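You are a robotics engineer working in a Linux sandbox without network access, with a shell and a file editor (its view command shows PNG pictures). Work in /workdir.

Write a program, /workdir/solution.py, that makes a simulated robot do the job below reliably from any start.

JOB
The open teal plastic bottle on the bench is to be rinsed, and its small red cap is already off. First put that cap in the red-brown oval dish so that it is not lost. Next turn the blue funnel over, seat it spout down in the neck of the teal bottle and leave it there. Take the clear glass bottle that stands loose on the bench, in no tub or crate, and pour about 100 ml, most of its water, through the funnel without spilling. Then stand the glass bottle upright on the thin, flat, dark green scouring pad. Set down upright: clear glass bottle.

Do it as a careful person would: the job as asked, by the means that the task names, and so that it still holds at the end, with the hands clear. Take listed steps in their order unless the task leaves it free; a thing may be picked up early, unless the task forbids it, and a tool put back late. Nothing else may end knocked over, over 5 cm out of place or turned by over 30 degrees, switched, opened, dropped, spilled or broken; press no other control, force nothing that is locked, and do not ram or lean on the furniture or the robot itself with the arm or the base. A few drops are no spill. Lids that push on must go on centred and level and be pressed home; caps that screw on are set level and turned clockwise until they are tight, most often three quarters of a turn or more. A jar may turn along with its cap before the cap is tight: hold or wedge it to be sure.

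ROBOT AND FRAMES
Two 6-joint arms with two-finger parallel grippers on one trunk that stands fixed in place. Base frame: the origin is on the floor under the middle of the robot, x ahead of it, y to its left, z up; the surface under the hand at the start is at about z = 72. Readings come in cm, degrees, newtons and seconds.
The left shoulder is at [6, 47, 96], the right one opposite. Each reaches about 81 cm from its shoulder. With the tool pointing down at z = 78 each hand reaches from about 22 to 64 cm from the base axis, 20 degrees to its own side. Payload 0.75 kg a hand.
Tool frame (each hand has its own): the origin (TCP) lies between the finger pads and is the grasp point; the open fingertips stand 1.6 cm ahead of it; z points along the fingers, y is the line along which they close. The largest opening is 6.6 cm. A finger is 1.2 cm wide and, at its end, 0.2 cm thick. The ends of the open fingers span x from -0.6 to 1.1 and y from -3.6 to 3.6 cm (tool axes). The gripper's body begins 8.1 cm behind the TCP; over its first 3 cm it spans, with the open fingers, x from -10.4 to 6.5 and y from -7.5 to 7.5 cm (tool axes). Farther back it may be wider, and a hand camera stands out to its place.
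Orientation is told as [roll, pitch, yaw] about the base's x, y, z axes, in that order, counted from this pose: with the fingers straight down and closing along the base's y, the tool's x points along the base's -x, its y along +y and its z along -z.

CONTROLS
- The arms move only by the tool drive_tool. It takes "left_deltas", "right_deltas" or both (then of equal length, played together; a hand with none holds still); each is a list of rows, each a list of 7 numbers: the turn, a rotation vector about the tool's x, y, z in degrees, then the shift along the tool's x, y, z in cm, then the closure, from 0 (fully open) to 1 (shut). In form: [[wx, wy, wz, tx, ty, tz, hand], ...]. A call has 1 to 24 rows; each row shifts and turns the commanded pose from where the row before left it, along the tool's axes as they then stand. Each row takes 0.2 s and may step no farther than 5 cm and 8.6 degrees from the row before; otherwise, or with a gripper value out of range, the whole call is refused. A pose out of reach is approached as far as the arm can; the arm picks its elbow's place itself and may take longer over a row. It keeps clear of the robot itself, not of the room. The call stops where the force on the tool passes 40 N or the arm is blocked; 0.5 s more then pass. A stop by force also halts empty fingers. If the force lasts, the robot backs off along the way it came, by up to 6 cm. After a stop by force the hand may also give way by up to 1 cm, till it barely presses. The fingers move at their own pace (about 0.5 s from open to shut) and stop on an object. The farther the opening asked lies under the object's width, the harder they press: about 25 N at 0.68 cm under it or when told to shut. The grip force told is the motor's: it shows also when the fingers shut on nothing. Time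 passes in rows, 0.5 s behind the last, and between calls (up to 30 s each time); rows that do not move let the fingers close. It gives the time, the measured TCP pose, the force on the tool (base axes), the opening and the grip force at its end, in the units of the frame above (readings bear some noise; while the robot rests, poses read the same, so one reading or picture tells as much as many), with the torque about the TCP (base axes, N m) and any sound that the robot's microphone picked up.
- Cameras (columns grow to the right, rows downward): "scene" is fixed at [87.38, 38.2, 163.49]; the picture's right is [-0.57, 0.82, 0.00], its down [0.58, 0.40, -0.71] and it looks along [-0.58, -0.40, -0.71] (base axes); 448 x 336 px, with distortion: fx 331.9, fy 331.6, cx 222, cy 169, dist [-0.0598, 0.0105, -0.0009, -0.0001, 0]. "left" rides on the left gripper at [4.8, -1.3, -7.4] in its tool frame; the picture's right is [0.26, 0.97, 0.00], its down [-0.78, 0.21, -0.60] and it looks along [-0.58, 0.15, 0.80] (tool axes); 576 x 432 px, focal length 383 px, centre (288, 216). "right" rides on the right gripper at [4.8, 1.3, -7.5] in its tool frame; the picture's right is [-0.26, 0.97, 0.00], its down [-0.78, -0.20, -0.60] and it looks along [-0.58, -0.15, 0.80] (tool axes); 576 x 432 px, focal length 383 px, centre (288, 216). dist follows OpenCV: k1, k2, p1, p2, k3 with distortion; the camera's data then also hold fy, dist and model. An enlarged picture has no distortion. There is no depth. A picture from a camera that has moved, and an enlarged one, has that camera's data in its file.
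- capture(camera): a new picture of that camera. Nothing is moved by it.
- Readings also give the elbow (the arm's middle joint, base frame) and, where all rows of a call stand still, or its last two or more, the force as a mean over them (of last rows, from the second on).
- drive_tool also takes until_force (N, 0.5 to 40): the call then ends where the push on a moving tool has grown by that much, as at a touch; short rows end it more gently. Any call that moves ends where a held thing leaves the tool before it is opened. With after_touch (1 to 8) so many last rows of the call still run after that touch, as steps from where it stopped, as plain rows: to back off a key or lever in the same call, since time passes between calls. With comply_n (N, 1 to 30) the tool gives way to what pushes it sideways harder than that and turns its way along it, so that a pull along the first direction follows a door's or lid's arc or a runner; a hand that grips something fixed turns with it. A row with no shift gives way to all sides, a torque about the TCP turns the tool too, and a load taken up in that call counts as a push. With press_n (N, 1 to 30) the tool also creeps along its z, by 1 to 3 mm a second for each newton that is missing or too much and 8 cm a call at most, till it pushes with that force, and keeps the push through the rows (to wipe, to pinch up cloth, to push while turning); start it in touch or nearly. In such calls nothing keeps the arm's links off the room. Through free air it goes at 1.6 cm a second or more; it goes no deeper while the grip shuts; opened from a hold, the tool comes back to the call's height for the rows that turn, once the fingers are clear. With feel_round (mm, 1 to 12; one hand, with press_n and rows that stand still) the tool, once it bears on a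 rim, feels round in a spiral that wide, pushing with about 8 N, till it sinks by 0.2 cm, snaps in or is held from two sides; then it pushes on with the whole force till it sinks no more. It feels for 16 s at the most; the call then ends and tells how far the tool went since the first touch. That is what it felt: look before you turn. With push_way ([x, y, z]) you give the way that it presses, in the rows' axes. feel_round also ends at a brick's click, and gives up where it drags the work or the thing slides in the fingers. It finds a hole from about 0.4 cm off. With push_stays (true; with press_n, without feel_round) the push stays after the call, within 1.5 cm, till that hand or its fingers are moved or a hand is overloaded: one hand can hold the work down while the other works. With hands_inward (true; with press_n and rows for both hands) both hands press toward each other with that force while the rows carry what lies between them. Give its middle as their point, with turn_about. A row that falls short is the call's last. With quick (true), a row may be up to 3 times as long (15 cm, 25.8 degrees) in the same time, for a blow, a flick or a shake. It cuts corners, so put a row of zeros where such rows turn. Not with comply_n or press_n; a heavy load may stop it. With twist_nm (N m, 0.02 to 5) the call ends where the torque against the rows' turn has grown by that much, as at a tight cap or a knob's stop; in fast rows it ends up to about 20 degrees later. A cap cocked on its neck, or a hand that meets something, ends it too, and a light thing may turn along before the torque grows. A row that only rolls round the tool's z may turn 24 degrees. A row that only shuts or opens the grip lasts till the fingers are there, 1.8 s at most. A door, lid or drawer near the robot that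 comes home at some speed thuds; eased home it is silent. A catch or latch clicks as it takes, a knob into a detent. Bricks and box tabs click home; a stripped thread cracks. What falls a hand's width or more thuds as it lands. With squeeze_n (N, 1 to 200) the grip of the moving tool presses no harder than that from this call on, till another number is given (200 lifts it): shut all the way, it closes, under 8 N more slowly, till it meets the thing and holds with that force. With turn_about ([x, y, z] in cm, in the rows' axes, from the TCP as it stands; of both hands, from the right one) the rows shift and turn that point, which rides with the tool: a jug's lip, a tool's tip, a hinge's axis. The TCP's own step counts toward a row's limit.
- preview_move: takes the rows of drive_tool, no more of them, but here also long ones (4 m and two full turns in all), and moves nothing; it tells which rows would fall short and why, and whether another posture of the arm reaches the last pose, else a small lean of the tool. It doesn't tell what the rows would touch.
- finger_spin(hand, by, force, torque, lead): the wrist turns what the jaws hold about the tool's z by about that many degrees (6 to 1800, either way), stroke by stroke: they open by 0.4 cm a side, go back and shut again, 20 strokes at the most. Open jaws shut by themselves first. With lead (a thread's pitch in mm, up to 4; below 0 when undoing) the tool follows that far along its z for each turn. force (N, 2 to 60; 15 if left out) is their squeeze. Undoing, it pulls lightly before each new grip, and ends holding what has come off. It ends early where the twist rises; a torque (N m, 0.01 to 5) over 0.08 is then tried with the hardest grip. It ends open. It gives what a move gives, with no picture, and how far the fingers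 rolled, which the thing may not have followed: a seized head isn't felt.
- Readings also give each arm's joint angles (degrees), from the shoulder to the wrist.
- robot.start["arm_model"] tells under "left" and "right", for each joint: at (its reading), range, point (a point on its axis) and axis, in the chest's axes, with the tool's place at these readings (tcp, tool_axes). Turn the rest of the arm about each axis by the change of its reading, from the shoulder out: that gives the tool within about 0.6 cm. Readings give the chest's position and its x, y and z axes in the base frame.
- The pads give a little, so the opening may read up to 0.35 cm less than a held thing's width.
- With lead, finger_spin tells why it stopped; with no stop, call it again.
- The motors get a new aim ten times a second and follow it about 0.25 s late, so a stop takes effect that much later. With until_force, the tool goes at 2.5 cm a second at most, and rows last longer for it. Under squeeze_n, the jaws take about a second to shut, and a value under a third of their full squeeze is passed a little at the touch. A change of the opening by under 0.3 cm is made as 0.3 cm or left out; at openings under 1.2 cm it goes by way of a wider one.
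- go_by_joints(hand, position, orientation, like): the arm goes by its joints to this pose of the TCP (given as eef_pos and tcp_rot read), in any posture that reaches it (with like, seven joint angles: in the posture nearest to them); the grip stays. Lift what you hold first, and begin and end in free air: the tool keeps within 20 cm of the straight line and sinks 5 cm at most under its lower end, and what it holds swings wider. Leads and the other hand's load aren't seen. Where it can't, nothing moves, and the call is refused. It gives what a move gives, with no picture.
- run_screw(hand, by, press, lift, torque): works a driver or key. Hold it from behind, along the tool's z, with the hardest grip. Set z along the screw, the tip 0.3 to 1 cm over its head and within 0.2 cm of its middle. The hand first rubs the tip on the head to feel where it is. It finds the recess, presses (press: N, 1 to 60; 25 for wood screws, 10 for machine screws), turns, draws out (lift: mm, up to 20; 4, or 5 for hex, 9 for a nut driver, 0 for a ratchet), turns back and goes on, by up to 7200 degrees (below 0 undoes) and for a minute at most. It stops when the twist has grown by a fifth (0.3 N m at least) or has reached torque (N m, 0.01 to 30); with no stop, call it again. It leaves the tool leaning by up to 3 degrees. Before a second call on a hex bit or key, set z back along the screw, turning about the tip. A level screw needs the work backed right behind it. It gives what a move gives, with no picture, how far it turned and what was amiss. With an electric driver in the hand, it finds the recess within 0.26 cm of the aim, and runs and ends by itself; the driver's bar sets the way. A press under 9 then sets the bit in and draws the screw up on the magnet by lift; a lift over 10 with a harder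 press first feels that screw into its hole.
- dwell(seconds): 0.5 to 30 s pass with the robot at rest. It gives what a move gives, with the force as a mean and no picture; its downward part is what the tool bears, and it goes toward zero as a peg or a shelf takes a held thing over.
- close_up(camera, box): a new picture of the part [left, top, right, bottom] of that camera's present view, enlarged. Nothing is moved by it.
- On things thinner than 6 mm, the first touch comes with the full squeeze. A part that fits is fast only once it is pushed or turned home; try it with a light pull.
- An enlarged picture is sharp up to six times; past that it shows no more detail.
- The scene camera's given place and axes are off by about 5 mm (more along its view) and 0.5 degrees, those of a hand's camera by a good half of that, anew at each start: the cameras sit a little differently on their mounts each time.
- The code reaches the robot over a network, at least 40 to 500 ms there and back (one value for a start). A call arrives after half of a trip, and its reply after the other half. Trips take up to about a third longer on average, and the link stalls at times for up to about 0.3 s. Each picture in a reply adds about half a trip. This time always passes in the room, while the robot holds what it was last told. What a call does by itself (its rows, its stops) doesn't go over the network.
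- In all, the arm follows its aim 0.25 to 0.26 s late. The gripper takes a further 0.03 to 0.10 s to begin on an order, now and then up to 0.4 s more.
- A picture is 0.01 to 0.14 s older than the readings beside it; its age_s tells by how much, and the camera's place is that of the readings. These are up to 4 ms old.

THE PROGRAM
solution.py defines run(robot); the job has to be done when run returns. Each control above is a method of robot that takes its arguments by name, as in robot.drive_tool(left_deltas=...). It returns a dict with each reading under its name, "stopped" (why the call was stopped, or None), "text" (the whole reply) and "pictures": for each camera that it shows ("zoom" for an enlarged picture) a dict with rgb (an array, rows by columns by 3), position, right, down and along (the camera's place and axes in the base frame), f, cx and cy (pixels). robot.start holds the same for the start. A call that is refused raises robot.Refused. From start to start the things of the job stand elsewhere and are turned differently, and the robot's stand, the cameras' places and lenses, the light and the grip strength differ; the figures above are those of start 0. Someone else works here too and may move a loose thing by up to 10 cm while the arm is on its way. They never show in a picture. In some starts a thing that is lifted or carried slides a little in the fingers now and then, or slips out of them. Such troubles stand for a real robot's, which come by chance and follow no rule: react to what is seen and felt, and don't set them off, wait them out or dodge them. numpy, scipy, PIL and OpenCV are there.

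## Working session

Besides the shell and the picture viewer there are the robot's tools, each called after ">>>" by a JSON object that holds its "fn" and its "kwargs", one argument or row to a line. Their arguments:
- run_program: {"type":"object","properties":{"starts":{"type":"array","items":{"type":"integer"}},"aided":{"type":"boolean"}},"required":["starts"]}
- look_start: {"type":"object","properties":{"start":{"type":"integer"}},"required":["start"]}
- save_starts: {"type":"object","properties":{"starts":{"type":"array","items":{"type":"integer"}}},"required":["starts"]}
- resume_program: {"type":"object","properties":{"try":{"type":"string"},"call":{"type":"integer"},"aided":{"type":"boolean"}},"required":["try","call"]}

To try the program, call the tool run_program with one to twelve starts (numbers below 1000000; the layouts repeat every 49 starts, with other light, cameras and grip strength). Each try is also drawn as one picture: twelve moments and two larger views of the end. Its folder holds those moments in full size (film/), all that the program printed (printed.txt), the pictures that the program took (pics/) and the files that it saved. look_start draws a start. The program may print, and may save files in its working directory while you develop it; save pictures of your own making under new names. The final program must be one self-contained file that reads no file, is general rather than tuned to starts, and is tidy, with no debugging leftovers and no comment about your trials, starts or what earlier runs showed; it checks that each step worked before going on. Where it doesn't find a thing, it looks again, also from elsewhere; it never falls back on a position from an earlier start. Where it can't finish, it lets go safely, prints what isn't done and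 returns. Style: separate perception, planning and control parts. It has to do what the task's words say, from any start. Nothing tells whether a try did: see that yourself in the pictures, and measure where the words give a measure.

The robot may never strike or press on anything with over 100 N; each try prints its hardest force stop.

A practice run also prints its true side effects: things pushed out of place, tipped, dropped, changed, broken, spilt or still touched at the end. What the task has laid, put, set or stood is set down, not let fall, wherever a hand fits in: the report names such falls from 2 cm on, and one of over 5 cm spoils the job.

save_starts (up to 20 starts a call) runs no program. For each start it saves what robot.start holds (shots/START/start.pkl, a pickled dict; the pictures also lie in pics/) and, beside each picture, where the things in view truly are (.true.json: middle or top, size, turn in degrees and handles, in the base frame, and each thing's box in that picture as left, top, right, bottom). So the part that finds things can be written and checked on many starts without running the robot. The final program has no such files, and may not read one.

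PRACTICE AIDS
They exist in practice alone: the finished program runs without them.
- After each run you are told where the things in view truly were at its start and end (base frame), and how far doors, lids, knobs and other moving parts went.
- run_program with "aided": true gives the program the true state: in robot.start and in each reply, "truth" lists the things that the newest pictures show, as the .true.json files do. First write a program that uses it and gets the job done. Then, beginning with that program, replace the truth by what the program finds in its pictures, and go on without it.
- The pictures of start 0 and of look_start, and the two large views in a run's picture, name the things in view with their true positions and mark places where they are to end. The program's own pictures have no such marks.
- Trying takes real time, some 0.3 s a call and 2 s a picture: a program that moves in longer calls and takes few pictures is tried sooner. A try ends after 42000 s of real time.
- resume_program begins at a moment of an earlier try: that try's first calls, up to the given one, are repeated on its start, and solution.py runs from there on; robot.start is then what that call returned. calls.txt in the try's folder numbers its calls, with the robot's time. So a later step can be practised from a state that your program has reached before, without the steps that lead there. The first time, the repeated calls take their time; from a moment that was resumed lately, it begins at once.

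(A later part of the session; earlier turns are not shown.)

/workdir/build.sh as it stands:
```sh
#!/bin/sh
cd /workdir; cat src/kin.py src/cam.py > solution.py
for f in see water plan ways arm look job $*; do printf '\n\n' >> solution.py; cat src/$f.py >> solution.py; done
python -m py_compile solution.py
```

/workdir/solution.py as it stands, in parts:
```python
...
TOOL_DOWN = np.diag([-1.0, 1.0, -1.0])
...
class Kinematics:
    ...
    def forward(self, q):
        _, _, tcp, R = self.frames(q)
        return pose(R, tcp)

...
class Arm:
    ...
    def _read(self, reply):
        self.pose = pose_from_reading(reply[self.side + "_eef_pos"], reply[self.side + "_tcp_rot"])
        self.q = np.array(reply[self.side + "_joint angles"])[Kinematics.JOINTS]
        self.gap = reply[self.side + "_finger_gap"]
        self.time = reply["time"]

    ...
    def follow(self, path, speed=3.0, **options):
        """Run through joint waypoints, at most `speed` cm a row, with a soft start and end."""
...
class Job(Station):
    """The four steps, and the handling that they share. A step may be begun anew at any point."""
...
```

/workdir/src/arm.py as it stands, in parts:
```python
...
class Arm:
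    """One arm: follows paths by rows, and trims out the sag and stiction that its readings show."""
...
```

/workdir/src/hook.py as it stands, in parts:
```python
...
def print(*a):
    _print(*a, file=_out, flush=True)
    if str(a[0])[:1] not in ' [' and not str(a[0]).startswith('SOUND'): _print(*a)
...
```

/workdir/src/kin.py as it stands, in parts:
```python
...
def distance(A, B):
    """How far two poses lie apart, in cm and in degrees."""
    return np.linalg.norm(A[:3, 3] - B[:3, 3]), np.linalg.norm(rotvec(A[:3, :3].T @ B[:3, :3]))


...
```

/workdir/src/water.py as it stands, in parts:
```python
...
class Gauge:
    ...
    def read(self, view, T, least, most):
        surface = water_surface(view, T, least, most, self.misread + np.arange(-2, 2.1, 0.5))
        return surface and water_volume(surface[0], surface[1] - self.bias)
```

```bash
cd /workdir && cat src/kin.py src/cam.py src/water.py src/hook.py; cat runs/031_start107/trace.txt | cut -c1-220 | tail -70
```

```text
from collections import namedtuple
from copy import copy
from itertools import product

import cv2
import numpy as np
from scipy.ndimage import gaussian_filter1d, map_coordinates
from scipy.optimize import brentq
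from scipy.spatial.distance import cdist
from scipy.spatial.transform import Rotation

UP = np.array([0.0, 0.0, 1.0])
TOOL_DOWN = np.diag([-1.0, 1.0, -1.0])


def unit(v):
    v = np.asarray(v, float)
    return v / max(np.linalg.norm(v), 1e-12)


def turn(axis, degrees):
    """Rotation matrix for a turn about an axis."""
    x, y, z = unit(axis)
    k = np.array([[0, -z, y], [z, 0, -x], [-y, x, 0]])
    a = np.radians(degrees)
    return np.eye(3) + np.sin(a) * k + (1 - np.cos(a)) * k @ k


def rotvec(R):
    return Rotation.from_matrix(R).as_rotvec(degrees=True)


def from_rotvec(w):
    return Rotation.from_rotvec(w, degrees=True).as_matrix()


def pose(R, p):
    T = np.eye(4)
    T[:3, :3], T[:3, 3] = R, p
    return T


def inverse(T):
    return pose(T[:3, :3].T, -T[:3, :3].T @ T[:3, 3])


def apply(T, points):
    return np.asarray(points, float) @ T[:3, :3].T + T[:3, 3]


def lean(T):
    return np.degrees(np.arccos(np.clip(T[2, 2], -1, 1)))


def wrap(degrees):
    return (degrees + 180.0) % 360.0 - 180.0


def pose_from_reading(position, angles):
    return pose(Rotation.from_euler("xyz", angles, degrees=True).as_matrix() @ TOOL_DOWN, position)


def about_y(degrees):
    c, s = np.cos(np.radians(degrees)), np.sin(np.radians(degrees))
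    o, i = np.zeros_like(c), np.ones_like(c)
    return np.stack([c, o, s, o, i, o, -s, o, c], -1).reshape(np.shape(c) + (3, 3))


def about_z(degrees):
    c, s = np.cos(np.radians(degrees)), np.sin(np.radians(degrees))
    o, i = np.zeros_like(c), np.ones_like(c)
    return np.stack([c, -s, o, s, c, o, o, o, i], -1).reshape(np.shape(c) + (3, 3))


class Kinematics:
    """Closed-form kinematics of one arm: waist, shoulder, elbow and a roll-pitch-roll wrist."""

    JOINTS = [0, 1, 3, 4, 5, 6]

    def __init__(self, model, chest):
        T, points, axes = np.eye(4), [], []
        for j in self.JOINTS:
            point, axis = np.array(model["point"][j]), model["axis"][j]
            points.append(apply(T, point))
            axes.append(T[:3, :3] @ axis)
            R = turn(axis, -model["at"][j])
            T = T @ pose(R, point - R @ point)
        self.shoulder = points[1] + chest
        self.upper = points[2] - points[1]
        self.fore = np.linalg.norm(points[4] - points[2])
        self.hand = np.linalg.norm(apply(T, model["tcp"]) - points[4])
        self.sign = np.sign([axis[np.argmax(np.abs(axis))] for axis in axes])
        self.limits = np.array(model["range"])[self.JOINTS]

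    def frames(self, q):
        """Elbow, wrist, and the tool's position and axes, for joint angles of shape (..., 6)."""
        q = np.moveaxis(np.asarray(q, float) * self.sign, -1, 0)
        R = about_z(q[0]) @ about_y(q[1])
        elbow = self.shoulder + R @ self.upper
        R = R @ about_y(q[2])
        wrist = elbow + self.fore * R[..., 2]
        R = R @ about_z(q[3]) @ about_y(q[4]) @ about_z(q[5])
        return elbow, wrist, wrist + self.hand * R[..., 2], R

    def forward(self, q):
        _, _, tcp, R = self.frames(q)
        return pose(R, tcp)

    def solutions(self, T, margin=3.0):
        """The joint angles (none, one or two sets) that put the tool at T."""
        x, y, h = T[:3, 3] - self.hand * T[:3, 2] - self.shoulder
        upper, span = np.linalg.norm(self.upper), np.sqrt(x * x + y * y + h * h)
        if not 8.0 < span < upper + self.fore - 0.8:
            return []
        lean = np.degrees(np.arctan2(self.upper[0], self.upper[2]))
        rise = np.degrees(np.arccos((upper ** 2 + span ** 2 - self.fore ** 2) / (2 * upper * span)))
        bend = np.degrees(np.arccos((span ** 2 - upper ** 2 - self.fore ** 2) / (2 * upper * self.fore)))
        waist = np.degrees(np.arctan2(y, x))
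        shoulder = np.degrees(np.arctan2(np.hypot(x, y), h)) - rise - lean
        elbow = bend + lean
        W = (about_z(waist) @ about_y(shoulder + elbow)).T @ T[:3, :3]
        roll = np.degrees(np.arctan2(W[1, 2], W[0, 2]))
        pitch = np.degrees(np.arccos(np.clip(W[2, 2], -1, 1)))
        spin = np.degrees(np.arctan2(W[2, 1], -W[2, 0]))
        found = []
        for wrist in ((roll, pitch, spin), (roll + 180, -pitch, spin + 180)):
            q = wrap(np.array((waist, shoulder, elbow) + wrist) * self.sign)
            if np.all(q > self.limits[:, 0] + margin) and np.all(q < self.limits[:, 1] - margin):
                found.append(q)
        return found

    def nearest(self, T, like, margin=3.0):
        found = self.solutions(T, margin)
        return min(found, key=lambda q: np.abs(q - like).sum()) if found else None


def tool_axes(azimuth, dip, camera_up=False):
    """Tool axes with the fingers pointing along `azimuth`, `dip` degrees below level, and closing level."""
    return about_z(azimuth) @ about_y(90.0 + dip) @ about_z(180.0 if camera_up else 0.0)


def distance(A, B):
    """How far two poses lie apart, in cm and in degrees."""
    return np.linalg.norm(A[:3, 3] - B[:3, 3]), np.linalg.norm(rotvec(A[:3, :3].T @ B[:3, :3]))


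def straight(A, B, stride):
    """Poses from just after A up to B, about `stride` cm or 3 * `stride` degrees apart."""
    shift, twist = distance(A, B)
    n = max(1, int(np.ceil(max(shift, twist / 3) / stride)))
    w = rotvec(A[:3, :3].T @ B[:3, :3])
    return [pose(A[:3, :3] @ from_rotvec(w * k / n), A[:3, 3] + (B[:3, 3] - A[:3, 3]) * k / n) for k in range(1, n + 1)]
BENCH = 72.0


def ramp(x, a, b):
    return np.clip((x - a) / (b - a), 0.0, 1.0)


class Colour:
    """A range of hue (degrees), saturation and brightness (0 to 255), with soft borders."""

    def __init__(self, hue, saturation, brightness=(12, 25), too_vivid=(300, 301)):
        self.hue, self.saturation, self.brightness, self.too_vivid = hue, saturation, brightness, too_vivid

    def likeness(self, h, s, v):
        a, b, c, d = self.hue
        h = b + wrap(h - b)
        vivid = ramp(s, *self.too_vivid) * ramp(v, 30, 60)
        return ramp(h, a, b) * ramp(h, d, c) * ramp(s, *self.saturation) * ramp(v, *self.brightness) * (1 - vivid)


class View:
    """A picture with its camera; `frame` takes camera axes (right, down, along) to the base frame."""

    def __init__(self, picture, hand=None, screens=()):
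        self.rgb = np.ascontiguousarray(picture["rgb"], np.uint8)
        axes = np.array([picture["right"], picture["down"], picture["along"]], float).T
        self.frame = pose(Rotation.from_matrix(axes).as_matrix(), picture["position"])
        self.eye = self.frame[:3, 3]
        self.f = float(picture["f"])
        self.K = np.array([[self.f, 0, picture["cx"]], [0, picture.get("fy", self.f), picture["cy"]], [0, 0, 1]], float)
        self.dist = np.array(picture.get("dist", np.zeros(5)), float)
        self.height, self.width = self.rgb.shape[:2]
        self.hand = hand
        self.smooth = cv2.GaussianBlur(self.rgb.astype(np.float32), (0, 0), 0.7)
        h, s, v = np.moveaxis(cv2.cvtColor(self.smooth, cv2.COLOR_RGB2HSV), -1, 0)
        self.hsv = h, 255 * s, v
        self.maps = {}
        self.open = np.ones((self.height, self.width), np.float32)
        for points in screens:
            self.screen(points)

    def project(self, points):
        """Pixels of points; those behind or far beside the camera land far outside the picture."""
        p = apply(inverse(self.frame), points)
        depth = np.maximum(p[..., 2], 1e-3)
        x, y = p[..., 0] / depth, p[..., 1] / depth
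        shrink = np.minimum(1.0, 20.0 / np.maximum(np.hypot(x, y), 1e-9))
        x, y = x * shrink, y * shrink
        if self.dist.any():
            k1, k2, p1, p2, _ = self.dist
            r2 = np.minimum(x * x + y * y, 1.5)
            gain = 1 + k1 * r2 + k2 * r2 * r2
            x, y = x * gain + 2 * p1 * x * y + p2 * (r2 + 2 * x * x), y * gain + p1 * (r2 + 2 * y * y) + 2 * p2 * x * y
        return np.stack([self.K[0, 0] * x + self.K[0, 2] - 0.5, self.K[1, 1] * y + self.K[1, 2] - 0.5], -1)

    def rays(self, pixels):
        flat = np.asarray(pixels, float).reshape(-1, 1, 2) + 0.5
        xy = cv2.undistortPoints(flat, self.K, self.dist).reshape(-1, 2)
        d = np.c_[xy, np.ones(len(xy))] @ self.frame[:3, :3].T
        return (d / np.linalg.norm(d, axis=1, keepdims=True)).reshape(np.shape(pixels)[:-1] + (3,))

    def screen(self, points, margin=3):
        """Mark the part of the picture that a convex body hides."""
        hull = cv2.convexHull(np.round(self.project(points)).astype(np.int32))
        cv2.fillConvexPoly(self.open, hull, 0.0)
        cv2.polylines(self.open, [hull], True, 0.0, 2 * margin + 1)

    def likeness(self, colour):
        if colour not in self.maps:
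            self.maps[colour] = colour.likeness(*self.hsv).astype(np.float32)
        return self.maps[colour]

    def sample(self, image, points):
        """Values of an image of this view at a table of points; zero outside the picture."""
        uv = self.project(points).astype(np.float32)
        return cv2.remap(image, uv[..., 0], uv[..., 1], cv2.INTER_LINEAR)

    def shows(self, points):
        return self.sample(self.open, np.reshape(points, (-1, 1, 3))).reshape(np.shape(points)[:-1]) > 0.99
GLASS_INSIDE = np.array([(0.7, 2.5), (10.5, 2.5), (12, 2.2), (13.2, 1.3), (14.5, 1.9), (16, 1.8), (18, 1.5), (20, 1.1), (21, 0.8), (22.8, 0.8)])


def water_volume(up, level):
    """Millilitres in the glass bottle below the plane up . p = level, which is given in the bottle's frame."""
    z, dz = np.linspace(*GLASS_INSIDE[[0, -1], 0], 400, retstep=True)
    r = np.interp(z, *GLASS_INSIDE.T)
    a = np.arccos(np.clip((up[2] * z - level) / (r * max(np.hypot(*up[:2]), 0.02)), -1, 1))
    return dz * np.sum(r * r * (a - np.sin(a) * np.cos(a)))


def water_level(up, volume):
    return brentq(lambda level: water_volume(up, level) - max(volume, 0.1), -30, 30, xtol=0.01)


def water_surface(view, T, least, most, misreads):
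    """The water's surface in the frame of the tipped glass bottle at T, as (up, level), or None.

    It is the clearest line on the near wall, above the label, that stands for `least` to `most` millilitres.
    `misreads` are the angles by which the bottle may be tipped farther than T says."""
    step, radius = 0.03, GLASS_INSIDE[0, 1]
    wall = near_wall(view, T, radius, np.arange(6.85, 10.8, step), np.arange(-1.0, 1.0, step / radius))
    tangent = np.cross(UP, wall) / radius
    rgb = cv2.GaussianBlur(np.log(view.sample(view.smooth, apply(T, wall)) + 4), (0, 0), 1.0)
    gradient = np.array(np.gradient(np.stack([rgb.mean(-1), rgb[..., 0] - rgb[..., 2]]), step, axis=(1, 2)))
    along, around = gradient / np.maximum(np.sqrt(np.sum(gradient ** 2, (0, 1))), 0.7)
    clearest, surface = 0.29, None
    for misread in misreads:
        up = turn(np.cross(UP, T[2, :3]), misread) @ T[2, :3]
        bins = np.round((wall @ up + 10) / step).astype(int).ravel()
        brighter, browner, length = (np.bincount(bins, a.ravel())
                                     for a in (*(along * up[2] + around * (tangent @ up)), np.hypot(up[2], tangent @ up)))
        clarity = np.sqrt(gaussian_filter1d((brighter ** 2 + browner ** 2) / (length + 40) ** 2, 1.5))
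        levels = np.arange(len(clarity)) * step - 10
        clarity *= (levels > water_level(up, least)) & (levels < water_level(up, most))
        if clarity.max() > clearest:
            clearest, surface = clarity.max(), (up, levels[clarity.argmax()])
    return surface


class Gauge:
    """Reads the water in the held glass bottle, and learns its own errors from one filling seen at several tilts."""

    def __init__(self):
        self.misread, self.bias = 0.0, 0.0  # degrees of tilt beyond the arm's reading, and cm by which the line is seen too high

    def calibrate(self, looks, least, most):
        """Learn from (view, the bottle's pose) pairs at growing tilts; returns the millilitres, or None."""
        found = [(water_surface(view, T, least, most, np.arange(-8, 8.1, 0.5)), lean(T)) for view, T in looks]
        found = [(*surface, tilt) for surface, tilt in found if surface]
        if len(found) < 4:
            return None
        self.misread = np.median([np.degrees(np.arccos(up[2])) - tilt for up, _, tilt in found[-4:]])
        biases = np.arange(-0.25, 0.26, 0.02)
        volumes = np.array([[water_volume(up, level - bias * np.hypot(*up[:2])) for up, level, _ in found] for bias in biases])
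        middles = np.median(volumes, 1)
        best = np.argmin(np.minimum(np.abs(volumes - middles[:, None]), 6).mean(1) + 30 * biases ** 2)
        self.bias = biases[best]
        return middles[best]

    def read(self, view, T, least, most):
        surface = water_surface(view, T, least, most, self.misread + np.arange(-2, 2.1, 0.5))
        return surface and water_volume(surface[0], surface[1] - self.bias)

# ---- development hook (not in the final program)
import pickle as _pk, time as _tm
np.set_printoptions(precision=2, suppress=True, linewidth=200)
_LOG = []; _VIEWS = []; _ROBOT = [None]; _NAMES = {CAP: 'lid', DISH: 'soap dish', FUNNEL: 'funnel', BOTTLE: 'thick bleach bottle', GLASS: 'dirty bottle', PAD: 'scouring pad'}
_out = open('trace.txt', 'w')
_print = print
def print(*a):
    _print(*a, file=_out, flush=True)
    if str(a[0])[:1] not in ' [' and not str(a[0]).startswith('SOUND'): _print(*a)
class _Spy:
    def __init__(s, r): s.r = r; s.start = r.start; s.Refused = r.Refused; s.n = 0; s.t = 0; s.truth = r.start.get('truth')
    def __getattr__(s, name):
        def call(**k):
            rep = getattr(s.r, name)(**k); s.n += 1; s.t = rep.get('time', s.t)
            if rep.get('truth'): s.truth = rep['truth']
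            if rep.get('stopped'): print('STOP', s.n, rep['stopped'])
            if 'sound' in rep and rep['sound']: print('SOUND', s.n, rep['sound'])
            return rep
        return call
_vinit = View.__init__
def _init(self, picture, hand=None, screens=()):
    _vinit(self, picture, hand, screens); self.id = len(_VIEWS); r = _ROBOT[0]
    _VIEWS.append(dict(pic={k: (cv2.imencode('.png', np.ascontiguousarray(v, np.uint8))[1] if k == 'rgb' else v) for k, v in picture.items()}, cam=hand.side if hand else 'scene', screens=list(screens), call=r.n, truth=r.truth,
                       T=hand.pose.copy() if hand else None, gap=hand.gap if hand else None, hold=hand.hold if hand else None, seen=[]))
View.__init__ = _init
def _wrap(f):
    def g(view, thing, *a, **k):
        s = f(view, thing, *a, **k); V = _VIEWS[view.id]
        V['seen'].append((f.__name__, thing.name, None if s is None else s.T, None if s is None else s.support, a[0] if f.__name__ == 'track' else None))
        if s is not None:
            err = ''
            for t in V['truth'] or []:
                if t['name'] == _NAMES.get(thing) and f.__name__ == 'spot': err = f"err {s.T[:2, 3] - np.array(t['centre'][:2]) + (about_z(t['yaw'])[:2, 0] if thing is FUNNEL else 0)}"
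            print(f"  v{view.id} c{V['call']} {V['cam']} {f.__name__} {thing.name}: {s.T[:3, 3]} ax {s.T[:3, 2]} sup {s.support:.2f} vis {s.in_view:.2f} {err}")
        elif f.__name__ == 'track': print(f"  v{view.id} c{V['call']} {V['cam']} track {thing.name}: NONE")
        return s
    return g
spot = _wrap(spot); track = _wrap(track)
_tih = slid_glass
def slid_glass(view, T):
    s = _tih(view, T); V = _VIEWS[view.id]; V['seen'].append(('hand', GLASS.name, s, 1, T))
    print(f"  v{view.id} c{V['call']} in hand:", None if s is None else apply(inverse(view.hand.pose) @ s, GLASS_GRIP)); return s
_rw = water_surface
def water_surface(view, T, *a):
    r = _rw(view, T, *a); print(f'  WATER v{view.id} tilt {lean(T):.1f}', r and f'V {water_volume(*r):.1f} misread {np.degrees(np.arccos(r[0][2])) - lean(T):.1f}'); return r
_cid = cap_in_dish
def cap_in_dish(view, dish):
    s = _cid(view, dish); print('  cap in dish', s and (apply(inverse(dish), s.T[:3, 3]), round(s.support, 2))); return s
_ob = offset_between
def offset_between(views, a, b, spread):
    r = _ob(views, a, b, spread); print('  OFFSET', a[0].name, '->', b[0].name, r and r[0], 'expected', apply(*b[1:]) - apply(*a[1:])); return r
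def PROBE(job, tag):
    print('  PROBE', tag, f'true tilt {lean(job.right.pose @ job.right.hold) + job.gauge.misread:.1f} left {job.water_left:.1f} wanted {job.water_wanted:.1f} misread {job.gauge.misread:.1f} bias {job.gauge.bias:.2f}')
    if tag == 'peak' and job.water_left > 100: v = job.hand_view(job.left); _VIEWS[v.id].update(tag='peak')
def _trace(cls, name):
    f = getattr(cls, name)
    def g(self, *a, **k):
        r = _ROBOT[0]; print(f'[{r.t:.0f}s c{r.n}] {name}', *[getattr(x, 'side', getattr(getattr(x, 'thing', x), 'name', '')) for x in a]); return f(self, *a, **k)
    setattr(cls, name, g)
for _n in ('survey', 'hunt', 'inspect', 'pick', 'close_in', 'let_go', 'cap_into_dish', 'seat_funnel', 'pour', 'stand_glass', 'line_up', 'recover', 'set_down','hand_over'):
    if hasattr(Job, _n): _trace(Job, _n)
_choose = Planner.choose; _DEPTH = [0]
def _ch(self, options, skip=(), *a, **k):
    t = _tm.process_time(); _DEPTH[0] += 1; p = _choose(self, options, skip, *a, **k); _DEPTH[0] -= 1
    if not _DEPTH[0]: print('  plan', self.arm.side, *(p and (f'{p.cost:.1f}', np.round(p.path[-1]), np.round(self.gaps(p.path[-1], skip), 1)) or [None]), f'{_tm.process_time() - t:.1f}s')
    return p
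Planner.choose = _ch
_st = Station.still_there
def _still(self, thing, seen):
    r = _st(self, thing, seen); print('  still there', r); return r
Station.still_there = _still
_run = run; _JOB = []
_jinit = Job.__init__
def _ji(self, robot): _JOB.append(self); _jinit(self, robot)
Job.__init__ = _ji
def run(robot):
    _ROBOT[0] = _Spy(robot)
    try:
        _run(_ROBOT[0]); job = _JOB[0]
        if job.water_left is not None and job.right.load is None and job.left.load is None:
            T = job.room.poses[GLASS]
            for a in (job.right, job.left):
                if job.aim(a, [apply(T, 2 * UP)], 18, 60, [], []):
                    v = job.hand_view(a); _VIEWS[v.id].update(tag='end', glass=T); job.rest(a); break
    finally:
        _pk.dump(dict(views=_VIEWS, free=_JOB[0].room.free, extra=_LOG), open('views.pkl', 'wb')); _out.close()
  plan left 0.7 [  0. -11.  78.   0. 112.   0.] [46.  46.  44.5 37.3  8.5] 0.0s
  plan right 6.1 [ 13.  43.  85. -86. -52.  56.] [17.6 46.   7.8 28.2 16.5] 0.1s
[311s c179] line_up right glass bottle
  plan right 6.1 [ 13.  43.  85. -86. -52.  56.] [17.6 46.   7.8 28.2 16.5] 0.1s
  v48 c181 in hand: None
  plan left 2.2 [ 48.  43.  68.  15.  31. -23.] [ 6.  14.1 14.5 24.2 15.9] 0.1s
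  v49 c184 left track glass bottle: [ 59.58 -20.48  76.15] ax [-0.01 -0.02  1.  ] sup 0.97 vis 1.00 
  v49 c184 left track scouring pad: [ 61.6  -20.    71.38] ax [-0.06  0.05  1.  ] sup 0.88 vis 1.00 
  v50 c185 scene track glass bottle: [ 60.05 -20.66  76.63] ax [ 0.03 -0.    1.  ] sup 0.66 vis 1.00 
  v50 c185 scene track scouring pad: [ 60.33 -19.05  72.81] ax [-0.28  0.05  0.96] sup 0.79 vis 1.00 
  OFFSET glass bottle -> scouring pad [ 0.59  1.8  -2.99] expected [ 0.18 -0.32 -7.92]
  v51 c188 in hand: None
  v52 c189 left track glass bottle: [ 60.46 -18.42  76.98] ax [-0.02 -0.02  1.  ] sup 0.97 vis 1.00 
  v52 c189 left track scouring pad: [ 61.69 -20.09  71.35] ax [-0.07  0.06  1.  ] sup 0.85 vis 1.00 
  v53 c190 scene track glass bottle: [ 61.02 -18.7   77.37] ax [ 0.03 -0.01  1.  ] sup 0.66 vis 1.00 
  v53 c190 scene track scouring pad: [ 59.99 -18.97  72.74] ax [-0.18  0.    0.98] sup 0.72 vis 1.00 
  OFFSET glass bottle -> scouring pad [-0.5  -0.09 -3.59] expected [-0.17 -0.09 -3.41]
STOP 192 stopped in row 5 (right hand): the force on the tool changed by as much as was asked; the commanded pose now lies on the row's line, as far along as the tool got
[331s c192] let_go right    
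  v54 c198 left track glass bottle: [ 59.69 -18.69  72.68] ax [ 0.02 -0.02  1.  ] sup 0.99 vis 1.00 
  v54 c198 left track scouring pad: [ 61.67 -20.13  71.32] ax [-0.07  0.06  1.  ] sup 0.69 vis 1.00 
  v55 c199 scene track glass bottle: [ 60.52 -18.87  73.94] ax [ 0.05 -0.01  1.  ] sup 0.67 vis 1.00 
  v55 c199 scene track scouring pad: [ 59.87 -18.93  73.37] ax [-0.02 -0.04  1.  ] sup 0.61 vis 1.00 
  OFFSET glass bottle -> scouring pad [0.15 0.14 0.74] expected [ 0.21 -0.22 -0.82]
  plan left 1.2 [  0. -11.  78.   0. 112.   0.] [46.  46.  44.5 37.3  8.5] 0.0s
  plan right 2.4 [  0. -11.  78.   0. 112.   0.] [28.7 46.  44.5 37.3 16. ] 0.0s
  plan right 1.7 [  0. -11.  78.   0. 112.   0.] [28.7 46.  44.5 37.3 16. ] 0.0s
Trying again: row 1 steps farther than a row can; nothing moved.
[351s c203] stand_glass
  v56 c204 left track glass bottle: NONE
  v56 c204 left track scouring pad: NONE
  v57 c205 scene track glass bottle: [ 60.29 -18.88  73.32] ax [0.03 0.01 1.  ] sup 0.66 vis 1.00 
  v57 c205 scene track scouring pad: [ 59.89 -18.93  73.43] ax [-0.02 -0.03  1.  ] sup 0.60 vis 1.00 
  OFFSET glass bottle -> scouring pad [-0.41 -0.07  0.62] expected [ 0.21 -0.22 -0.82]
  plan right 1.7 [  0. -11.  78.   0. 112.   0.] [28.7 46.  44.5 37.3 16. ] 0.0s
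Trying again: row 1 steps farther than a row can; nothing moved.
[351s c205] stand_glass
  v58 c206 left track glass bottle: NONE
  v58 c206 left track scouring pad: NONE
  v59 c207 scene track glass bottle: [ 60.37 -18.89  73.53] ax [0.04 0.01 1.  ] sup 0.64 vis 1.00 
  v59 c207 scene track scouring pad: [ 59.94 -18.94  73.51] ax [-0.02 -0.03  1.  ] sup 0.60 vis 1.00 
  OFFSET glass bottle -> scouring pad [-0.45 -0.07  0.49] expected [ 0.21 -0.22 -0.82]
  plan right 1.7 [  0. -11.  78.   0. 112.   0.] [28.7 46.  44.5 37.3 16. ] 0.0s
Trying again: row 1 steps farther than a row can; nothing moved.
[351s c207] stand_glass
  v60 c208 left track glass bottle: NONE
  v60 c208 left track scouring pad: NONE
  v61 c209 scene track glass bottle: [ 60.61 -18.92  74.  ] ax [0.03 0.   1.  ] sup 0.65 vis 1.00 
  v61 c209 scene track scouring pad: [ 59.87 -18.93  73.37] ax [-0.02 -0.03  1.  ] sup 0.60 vis 1.00 
  OFFSET glass bottle -> scouring pad [-0.75 -0.02 -0.12] expected [ 0.21 -0.22 -0.82]
  plan right 1.7 [  0. -11.  78.   0. 112.   0.] [28.7 46.  44.5 37.3 16. ] 0.0s
Trying again: row 1 steps farther than a row can; nothing moved.
[351s c209] stand_glass
  v62 c210 left track glass bottle: NONE
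  v62 c210 left track scouring pad: NONE
  v63 c211 scene track glass bottle: [ 60.2  -18.85  73.12] ax [0.03 0.   1.  ] sup 0.66 vis 1.00 
  v63 c211 scene track scouring pad: [ 59.91 -18.94  73.47] ax [-0.02 -0.03  1.  ] sup 0.60 vis 1.00 
  OFFSET glass bottle -> scouring pad [-0.3  -0.11  0.85] expected [ 0.21 -0.22 -0.82]
  plan right 1.7 [  0. -11.  78.   0. 112.   0.] [28.7 46.  44.5 37.3 16. ] 0.0s
Trying again: row 1 steps farther than a row can; nothing moved.
[351s c211] stand_glass
  v64 c212 left track glass bottle: NONE
  v64 c212 left track scouring pad: NONE
  v65 c213 scene track glass bottle: [ 60.23 -18.87  73.19] ax [0.03 0.01 1.  ] sup 0.65 vis 1.00 
  v65 c213 scene track scouring pad: [ 59.9  -18.93  73.43] ax [-0.02 -0.04  1.  ] sup 0.60 vis 1.00 
  OFFSET glass bottle -> scouring pad [-0.34 -0.07  0.74] expected [ 0.21 -0.22 -0.82]
  plan right 1.7 [  0. -11.  78.   0. 112.   0.] [28.7 46.  44.5 37.3 16. ] 0.0s
Trying again: row 1 steps farther than a row can; nothing moved.
Not done: stand the glass bottle on the pad.
  plan right 6.1 [  10.  -10.  142. -108.  -26.   83.] [15.9 46.  18.6 17.1 18.8] 0.2s
```

```bash
cd /workdir && grep -n "" runs/031_start107/trace.txt | sed -n '/ pour/,/stand_glass/p' | cut -c1-200 | head -90; ls runs/031_start107; cat show.py
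```

```text
88:[177s c99] pour
89:  plan right 0.7 [  0. -22.  88.   0. 113.   0.] [28.3 46.  44.5 35.1 17.5] 0.0s
90:  plan right 6.4 [ -12.   37.  136. -105.  -72.    7.] [16.5 46.   4.4  7.2  8.5] 1.3s
91:[181s c100] pick right glass bottle
92:[181s c100] inspect right glass bottle
93:  plan right 0.9 [ 52. -33. 141.  -2.  57.   8.] [ 8.6 46.  22.3 11.3 29. ] 0.2s
94:  v28 c102 right spot glass bottle: [ 33.1  -20.34  72.1 ] ax [-0.04  0.    1.  ] sup 0.82 vis 1.00 err [1.1  0.66]
95:  v28 c102 right spot scouring pad: [ 61.99 -18.25  72.79] ax [-0.02  0.06  1.  ] sup 0.93 vis 0.78 err [0.89 0.35]
96:  plan right 7.1 [  -7.   40.  123. -112.  -76.   17.] [15.5 46.   4.4 12.4  9.2] 0.7s
97:[193s c104] close_in right glass bottle   
98:  v29 c106 right track glass bottle: [ 30.18 -20.37  72.72] ax [0.03 0.   1.  ] sup 0.99 vis 0.89 
99:  v30 c109 right track glass bottle: [ 30.2  -20.29  72.62] ax [0.04 0.   1.  ] sup 0.99 vis 1.00 
100:  v31 c112 right track glass bottle: [ 30.22 -20.26  72.57] ax [ 0.04 -0.    1.  ] sup 0.99 vis 0.81 
101:  plan right 3.8 [  21.   10.   82. -112.  -60.  100.] [ 9.  46.  36.5 37.6 27.2] 0.1s
102:[212s c121] line_up right glass bottle
103:  plan right 3.8 [  21.   10.   82. -112.  -60.  100.] [ 9.  46.  36.5 37.6 27.2] 0.1s
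104:  v32 c123 in hand: None
105:  plan left 1.7 [70. -7. 77. -7. 70. 10.] [20.4 28.3 47.6 36.8 19.2] 0.1s
106:  v33 c125 left track glass bottle: [ 47.86 -16.11 103.56] ax [0.02 0.02 1.  ] sup 0.91 vis 1.00 
107:  v33 c125 left track funnel: [ 33.05 -12.18 105.06] ax [-0.   -0.04 -1.  ] sup 0.86 vis 0.87 
108:  v34 c126 scene track glass bottle: [ 50.18 -16.73 104.94] ax [0.09 0.04 0.99] sup 0.47 vis 1.00 
109:  v34 c126 scene track funnel: [ 32.55 -11.17 104.88] ax [-0.06 -0.01 -1.  ] sup 0.55 vis 1.00 
110:  OFFSET glass bottle -> funnel [-15.61   4.88  -2.67] expected [-16.45   3.01  -5.39]
111:  v35 c130 in hand: None
112:  v36 c133 in hand: None
113:  v37 c136 in hand: None
114:  v38 c139 in hand: None
115:  v39 c142 in hand: None
116:  v40 c145 in hand: None
117:  v41 c148 in hand: None
118:  WATER v35 tilt 37.8 V 150.9 misread -7.5
119:  WATER v36 tilt 46.0 None
120:  WATER v37 tilt 53.9 V 124.4 misread -2.5
121:  WATER v38 tilt 62.4 None
122:  WATER v39 tilt 68.0 None
123:  WATER v40 tilt 73.7 V 113.8 misread -5.5
124:  WATER v41 tilt 77.7 V 141.3 misread -1.0
125:  v42 c149 left track funnel: [ 33.13 -12.21 104.97] ax [-0.01 -0.03 -1.  ] sup 0.87 vis 0.85 
126:  still there True
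127:  PROBE peak true tilt 92.3 left 133.3 wanted 33.3 misread -4.0 bias -0.01
128:  v44 c158 in hand: None
129:  WATER v44 tilt 83.0 V 45.6 misread -4.5
130:  v45 c159 left track funnel: [ 33.33 -12.23 105.  ] ax [-0.05 -0.01 -1.  ] sup 0.85 vis 0.83 
131:  still there True
132:  PROBE peak true tilt 93.5 left 46.1 wanted 33.3 misread -4.0 bias -0.01
133:  v46 c168 in hand: None
134:  WATER v46 tilt 82.7 None
135:  v47 c171 in hand: None
136:  WATER v47 tilt 86.7 V 37.1 misread -2.0
137:  PROBE upright true tilt 0.3 left 37.6 wanted 33.3 misread -4.0 bias -0.01
138:About 96 ml are poured.
139:[307s c178] stand_glass
calls.txt
film
film.png
pics
printed.txt
solution.py
trace.txt
views.pkl
from dev import *
Vs=views(sys.argv[1]); sel=[int(a) for a in sys.argv[2].split(',')] if sys.argv[2]!='all' else list(range(3,len(Vs)))
cols=int(sys.argv[3]) if len(sys.argv)>3 else 3; sc=float(sys.argv[4]) if len(sys.argv)>4 else 0.9; plain=len(sys.argv)>5
sheet([overlay(mkview(Vs[i]),[] if plain else [(BYNAME[n],T) for _,n,T,*_ in Vs[i]['seen'] if T is not None and n in BYNAME],shade=False) for i in sel],'tmp/a.png',cols,sc,[f"{i} {Vs[i]['cam']}" for i in sel])
```

```bash
cd /workdir && python show.py 031_start107 31,32,33,35,41,43 3 0.8 plain
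```

```text
(no output)
```

View /workdir/tmp/a.png

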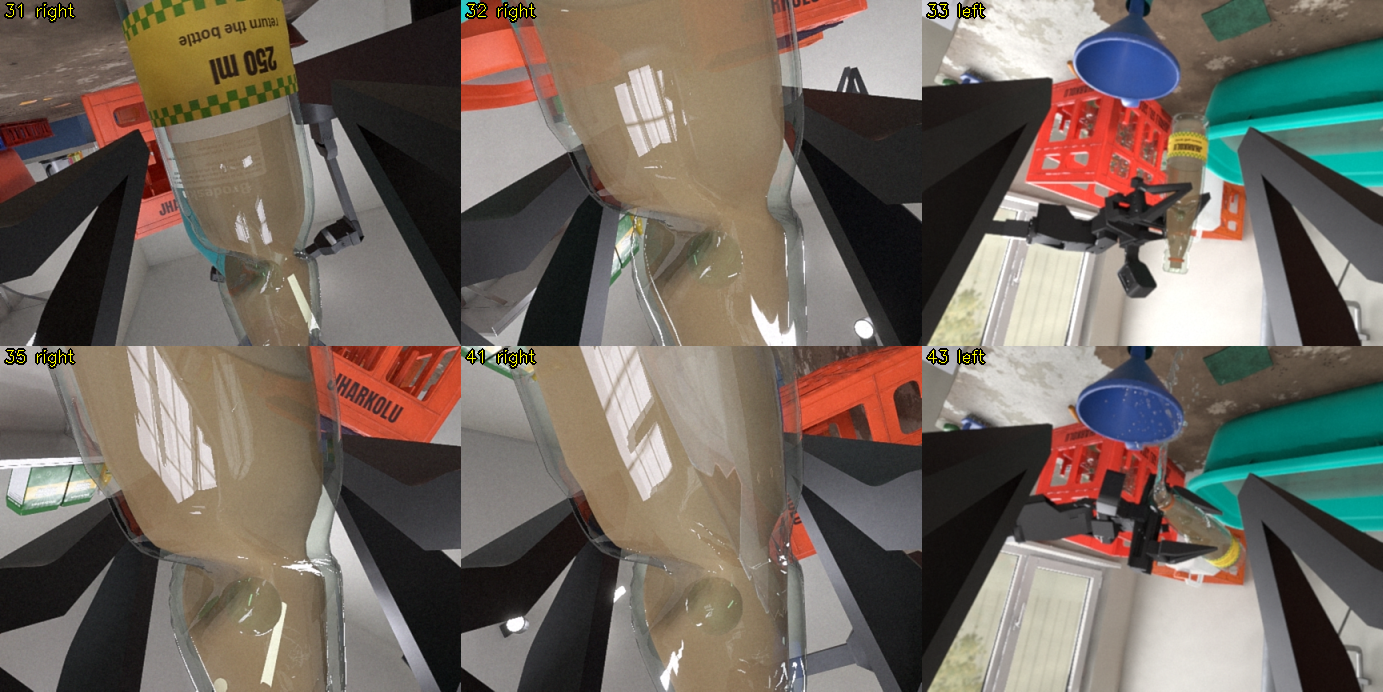

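```bash
cd /workdir && sed -n '200,206p' runs/031_start107/calls.txt | cut -c1-600; echo; grep -n -B12 -m1 "Trying again: row" runs/031_start116/trace.txt | cut -c1-220; echo; grep -n -B12 -m1 "Trying again: row" runs/031_start127/trace.txt | cut -c1-220; grep -h "in hand" runs/03[01]_*/trace.txt | awk '{print $5,$6,$7,$8}' | uniq | head -60
```

```text
200 344.9 s drive_tool
201 346.3 s drive_tool
202 350.1 s drive_tool
203 350.9 s drive_tool
204 351.2 s capture
205 351.4 s close_up
206 351.8 s capture

40-  v13 c47 left track oval dish: [28.43 23.7  72.59] ax [ 0.03 -0.    1.  ] sup 0.89 vis 0.57 
41-  cap in dish (array([ 0.  , -0.44, -0.3 ]), np.float64(0.99))
42-[81s c47] seat_funnel
43-  plan left 1.0 [  0. -11.  78.   0. 112.   0.] [41.6 46.  44.5 37.3  8.9] 0.0s
44-  plan left 4.4 [ 69.  57.  77. -70.  96. 137.] [ 6.6 46.   5.7  4.5 32.2] 1.1s
45-  plan right None 0.0s
46-[85s c48] pick left funnel
47-[85s c48] inspect left funnel
48-  plan left 0.8 [ 30.  -6. 118.   5.  54. -18.] [16.3 46.  22.4 19.8 14.8] 0.2s
49-  v14 c50 left spot funnel: [47.9  20.39 71.89] ax [-0.02 -0.01  1.  ] sup 0.95 vis 1.00 err [ 0.63 -0.08]
50-  plan left 4.3 [  6.  43. 143. -44. -88.  -4.] [ 4.9 46.   4.3  7.3  5.5] 0.8s
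51-  plan left 2.8 [  6.  43. 143. -44. -88.  -4.] [ 4.9 46.   4.3  7.3  5.5] 0.8s
52:Trying again: row 1 steps farther than a row can; nothing moved.

75-  v23 c109 right track teal bottle: [51.19 -2.28 73.36] ax [-0.06 -0.02  1.  ] sup 0.90 vis 0.56 
76-  v24 c110 scene track funnel: [ 50.82  -5.54 110.18] ax [-0.03 -0.07 -1.  ] sup 0.76 vis 1.00 
77-  v24 c110 scene track teal bottle: NONE
78-  OFFSET funnel -> teal bottle [ 0.13  0.15 -3.37] expected [-0.02  0.06 -2.81]
79-  v25 c116 right track funnel: [ 49.03  -3.2  112.85] ax [ 0.05  0.03 -1.  ] sup 0.76 vis 1.00 
80-  v25 c116 right track teal bottle: [51.37 -2.17 73.2 ] ax [-0.06 -0.02  1.  ] sup 0.90 vis 0.56 
81-  v26 c117 scene track funnel: [ 50.38  -6.58 109.38] ax [-0.    0.02 -1.  ] sup 0.70 vis 1.00 
82-  v26 c117 scene track teal bottle: NONE
83-  OFFSET funnel -> teal bottle [ 0.12  0.19 -2.72] expected [-0.03  0.   -2.56]
84-[207s c123] let_go left         
85-  plan left 2.9 [  0. -11.  78.   0. 112.   0.] [40.1 46.  44.5 37.3 14.4] 0.0s
86-  plan left 2.5 [  0. -11.  78.   0. 112.   0.] [40.1 46.  44.5 37.3 14.4] 0.0s
87:Trying again: row 1 steps farther than a row can; nothing moved.
None   
[ 0.28 0. -0.66]
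[ 0.23 -0. -0.67]
[ 0.21 -0. -0.68]
[ 0.23 -0. -0.67]
[ 0.21 -0. -0.68]
[ 0.23 -0. -0.67]
[ 0.21 -0. -0.68]
[ 0.3 -0. -0.65]
[ 0.28 -0. -0.66]
[ 0.11 -0. -0.6
[ 0.07 -0. -0.62]
[ 0.04 -0. -0.63]
[ 0.02 -0. -0.63]
[-0. -0. -0.64] 
[ 0.04 -0. -0.63]
[-0. -0. -0.64] 
[ 0.16 -0. -0.58]
[ 0.37 -0. -0.62]
[ 0.34 0. -0.63]
[ 0.32 0. -0.64]
[ 0.34 0. -0.63]
[ 0.32 -0. -0.64]
[ 0.3 -0. -0.65]
[ 0.32 -0. -0.64]
[ 0.3 -0. -0.65]
[ 0.27 -0. -0.66]
[ 0.67 -0. -0.51]
[ 0.09 -0. -0.78]
[ 0.11 -0. -0.78]
[ 0.09 -0. -0.78]
[ 0.11 -0. -0.78]
[ 0.09 -0. -0.78]
[ 0.16 -0. -0.76]
```

```bash
cd /workdir && python - <<'E'
import re
s=open('src/hook.py').read()
s=s.replace("_run = run; _JOB = []","""_fol = Arm.follow
def _follow(self, path, speed=3.0, **k):
    q0 = self.q.copy()
    try: _fol(self, path, speed, **k)
    finally:
        if np.abs(self.q - path[-1]).max() > 12: print('  OFFPATH', self.side, np.round(q0), '->', np.round(path).tolist(), 'got', np.round(self.q), 'off', np.round(distance(self.pose, self.command), 1), _ROBOT[0].text[:300].replace('\\n', ' | '))
Arm.follow = _follow
_run = run; _JOB = []""")
s=s.replace("s.n += 1; s.t = rep.get('time', s.t)","s.n += 1; s.t = rep.get('time', s.t); s.text = rep.get('text', '')")
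open('src/hook.py','w').write(s)
E
./build.sh hook; sed -n '48,56p' runs/031_start116/calls.txt;  sed -n '128,140p' runs/031_start127/calls.txt; cat runs/031_start116/printed.txt | head -20; grep -l go_by_joints src/*.py old/*/*.py
```

```text
48 85.0 s drive_tool
49 89.7 s drive_tool
50 89.9 s capture
51 95.4 s drive_tool
52 98.5 s drive_tool
128 222.2 s drive_tool
129 224.2 s drive_tool
130 228.9 s drive_tool
131 229.8 s drive_tool
Trying again: row 1 steps farther than a row can; nothing moved.
Trying again: row 1 steps farther than a row can; nothing moved.
Trying again: row 1 steps farther than a row can; nothing moved.
Trying again: row 1 steps farther than a row can; nothing moved.
Trying again: row 1 steps farther than a row can; nothing moved.
Trying again: row 1 steps farther than a row can; nothing moved.
Not done: seat the funnel in the teal bottle; pour 100 ml through the funnel; stand the glass bottle on the pad.
```

```bash
cd /workdir && cat build.sh && cat > src/x1.py <<'E'
def _run(robot):
    job = Job(robot); arm = job.left
    rng = np.random.default_rng(1)
    def like(q): return [float(a) for a in np.insert(q, 2, 0.0)]
    def reading(T): return [float(a) for a in T[:3, 3]], [float(a) for a in Rotation.from_matrix(T[:3, :3] @ TOOL_DOWN.T).as_euler('xyz', degrees=True)]
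    def byj(q):
        p, o = reading(arm.kin.forward(q)); t = arm.time
        try: rep = robot.go_by_joints(hand='left', position=p, orientation=o, like=like(q))
        except robot.Refused as e: print('   refused', e); return
        arm._read(rep); arm.command = arm.kin.forward(q)
        print('   byj', np.round(q), 'got', np.round(arm.q - q, 1), f'{arm.time - t:.1f}s', rep['text'][:150].replace('\n', '|'))
    for k in range(14):
        a = np.array([rng.uniform(-10, 40), -25, 60, rng.uniform(-120, 120), rng.uniform(40, 90), rng.uniform(-100, 100)])
        b = np.array([rng.uniform(-10, 40), -15, 70, rng.uniform(-140, 140), -rng.uniform(40, 90), rng.uniform(-140, 140)])
        if k % 2: a, b = b, a
        byj(a)
        print(' rows', np.round(a), np.round(b))
        try: arm.follow([b], 3.0)
        except Exception as e: print('   exc', e)
        print('   got', np.round(arm.q - b, 1), np.round(distance(arm.pose, arm.command), 1))
    raise SystemExit
E
./build.sh hook x1; tail -5 solution.py
```

```text
#!/bin/sh
cd /workdir; cat src/kin.py src/cam.py > solution.py
for f in see water plan ways arm look job $*; do printf '\n\n' >> solution.py; cat src/$f.py >> solution.py; done
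python -m py_compile solution.py
        print(' rows', np.round(a), np.round(b))
        try: arm.follow([b], 3.0)
        except Exception as e: print('   exc', e)
        print('   got', np.round(arm.q - b, 1), np.round(distance(arm.pose, arm.command), 1))
    raise SystemExit
```

```bash
cd /workdir && sed -i '/raise SystemExit/d' src/x1.py && ./build.sh hook x1
```

```text
(no output)
```

>>> {"fn": "run_program", "kwargs": {
  "starts": [116]
}}

```text
start 116: the program ran to its end; ended at 145 s after 39 calls; force stops 0; side effects: none; picture: runs/032_start116/film.png
truly, at the start (base frame, cm): lid middle [27.0, 10.0, 73.4], turned -90.0 degrees; soap dish middle [28.3, 23.6, 73.5], turned 76.0 degrees; funnel middle [46.9, 21.4, 78.2], turned 112.0 degrees; thick bleach bottle middle [41.5, -8.7, 85.1], turned -96.0 degrees; dirty bottle middle [34.4, -30.6, 83.4], turned -93.0 degrees; scouring pad middle [56.1, -8.6, 72.3], its own corners [[52.5, -1.5, 72.3], [50.7, -13.8, 72.3], [59.4, -15.7, 72.5], [61.1, -3.3, 72.3]], 100% lying open; clean bottle middle [52.5, -56.6, 84.2], turned 9.0 degrees; clean bottle middle [54.6, -49.7, 84.2], turned 128.0 degrees
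truly, at the end (base frame, cm): lid middle [27.0, 10.0, 73.4], turned -90.0 degrees; soap dish middle [28.3, 23.6, 73.5], turned 76.0 degrees; funnel middle [46.9, 21.4, 78.2], turned 112.0 degrees; thick bleach bottle middle [41.5, -8.7, 85.1], turned -96.0 degrees; dirty bottle middle [34.4, -30.6, 83.4], turned -93.0 degrees; scouring pad middle [56.1, -8.6, 72.3], its own corners [[52.5, -1.5, 72.3], [50.7, -13.8, 72.3], [59.4, -15.7, 72.5], [61.1, -3.3, 72.3]], 100% lying open; clean bottle middle [52.5, -56.6, 84.2], turned 9.0 degrees; clean bottle middle [54.6, -49.7, 84.2], turned 128.0 degrees
```

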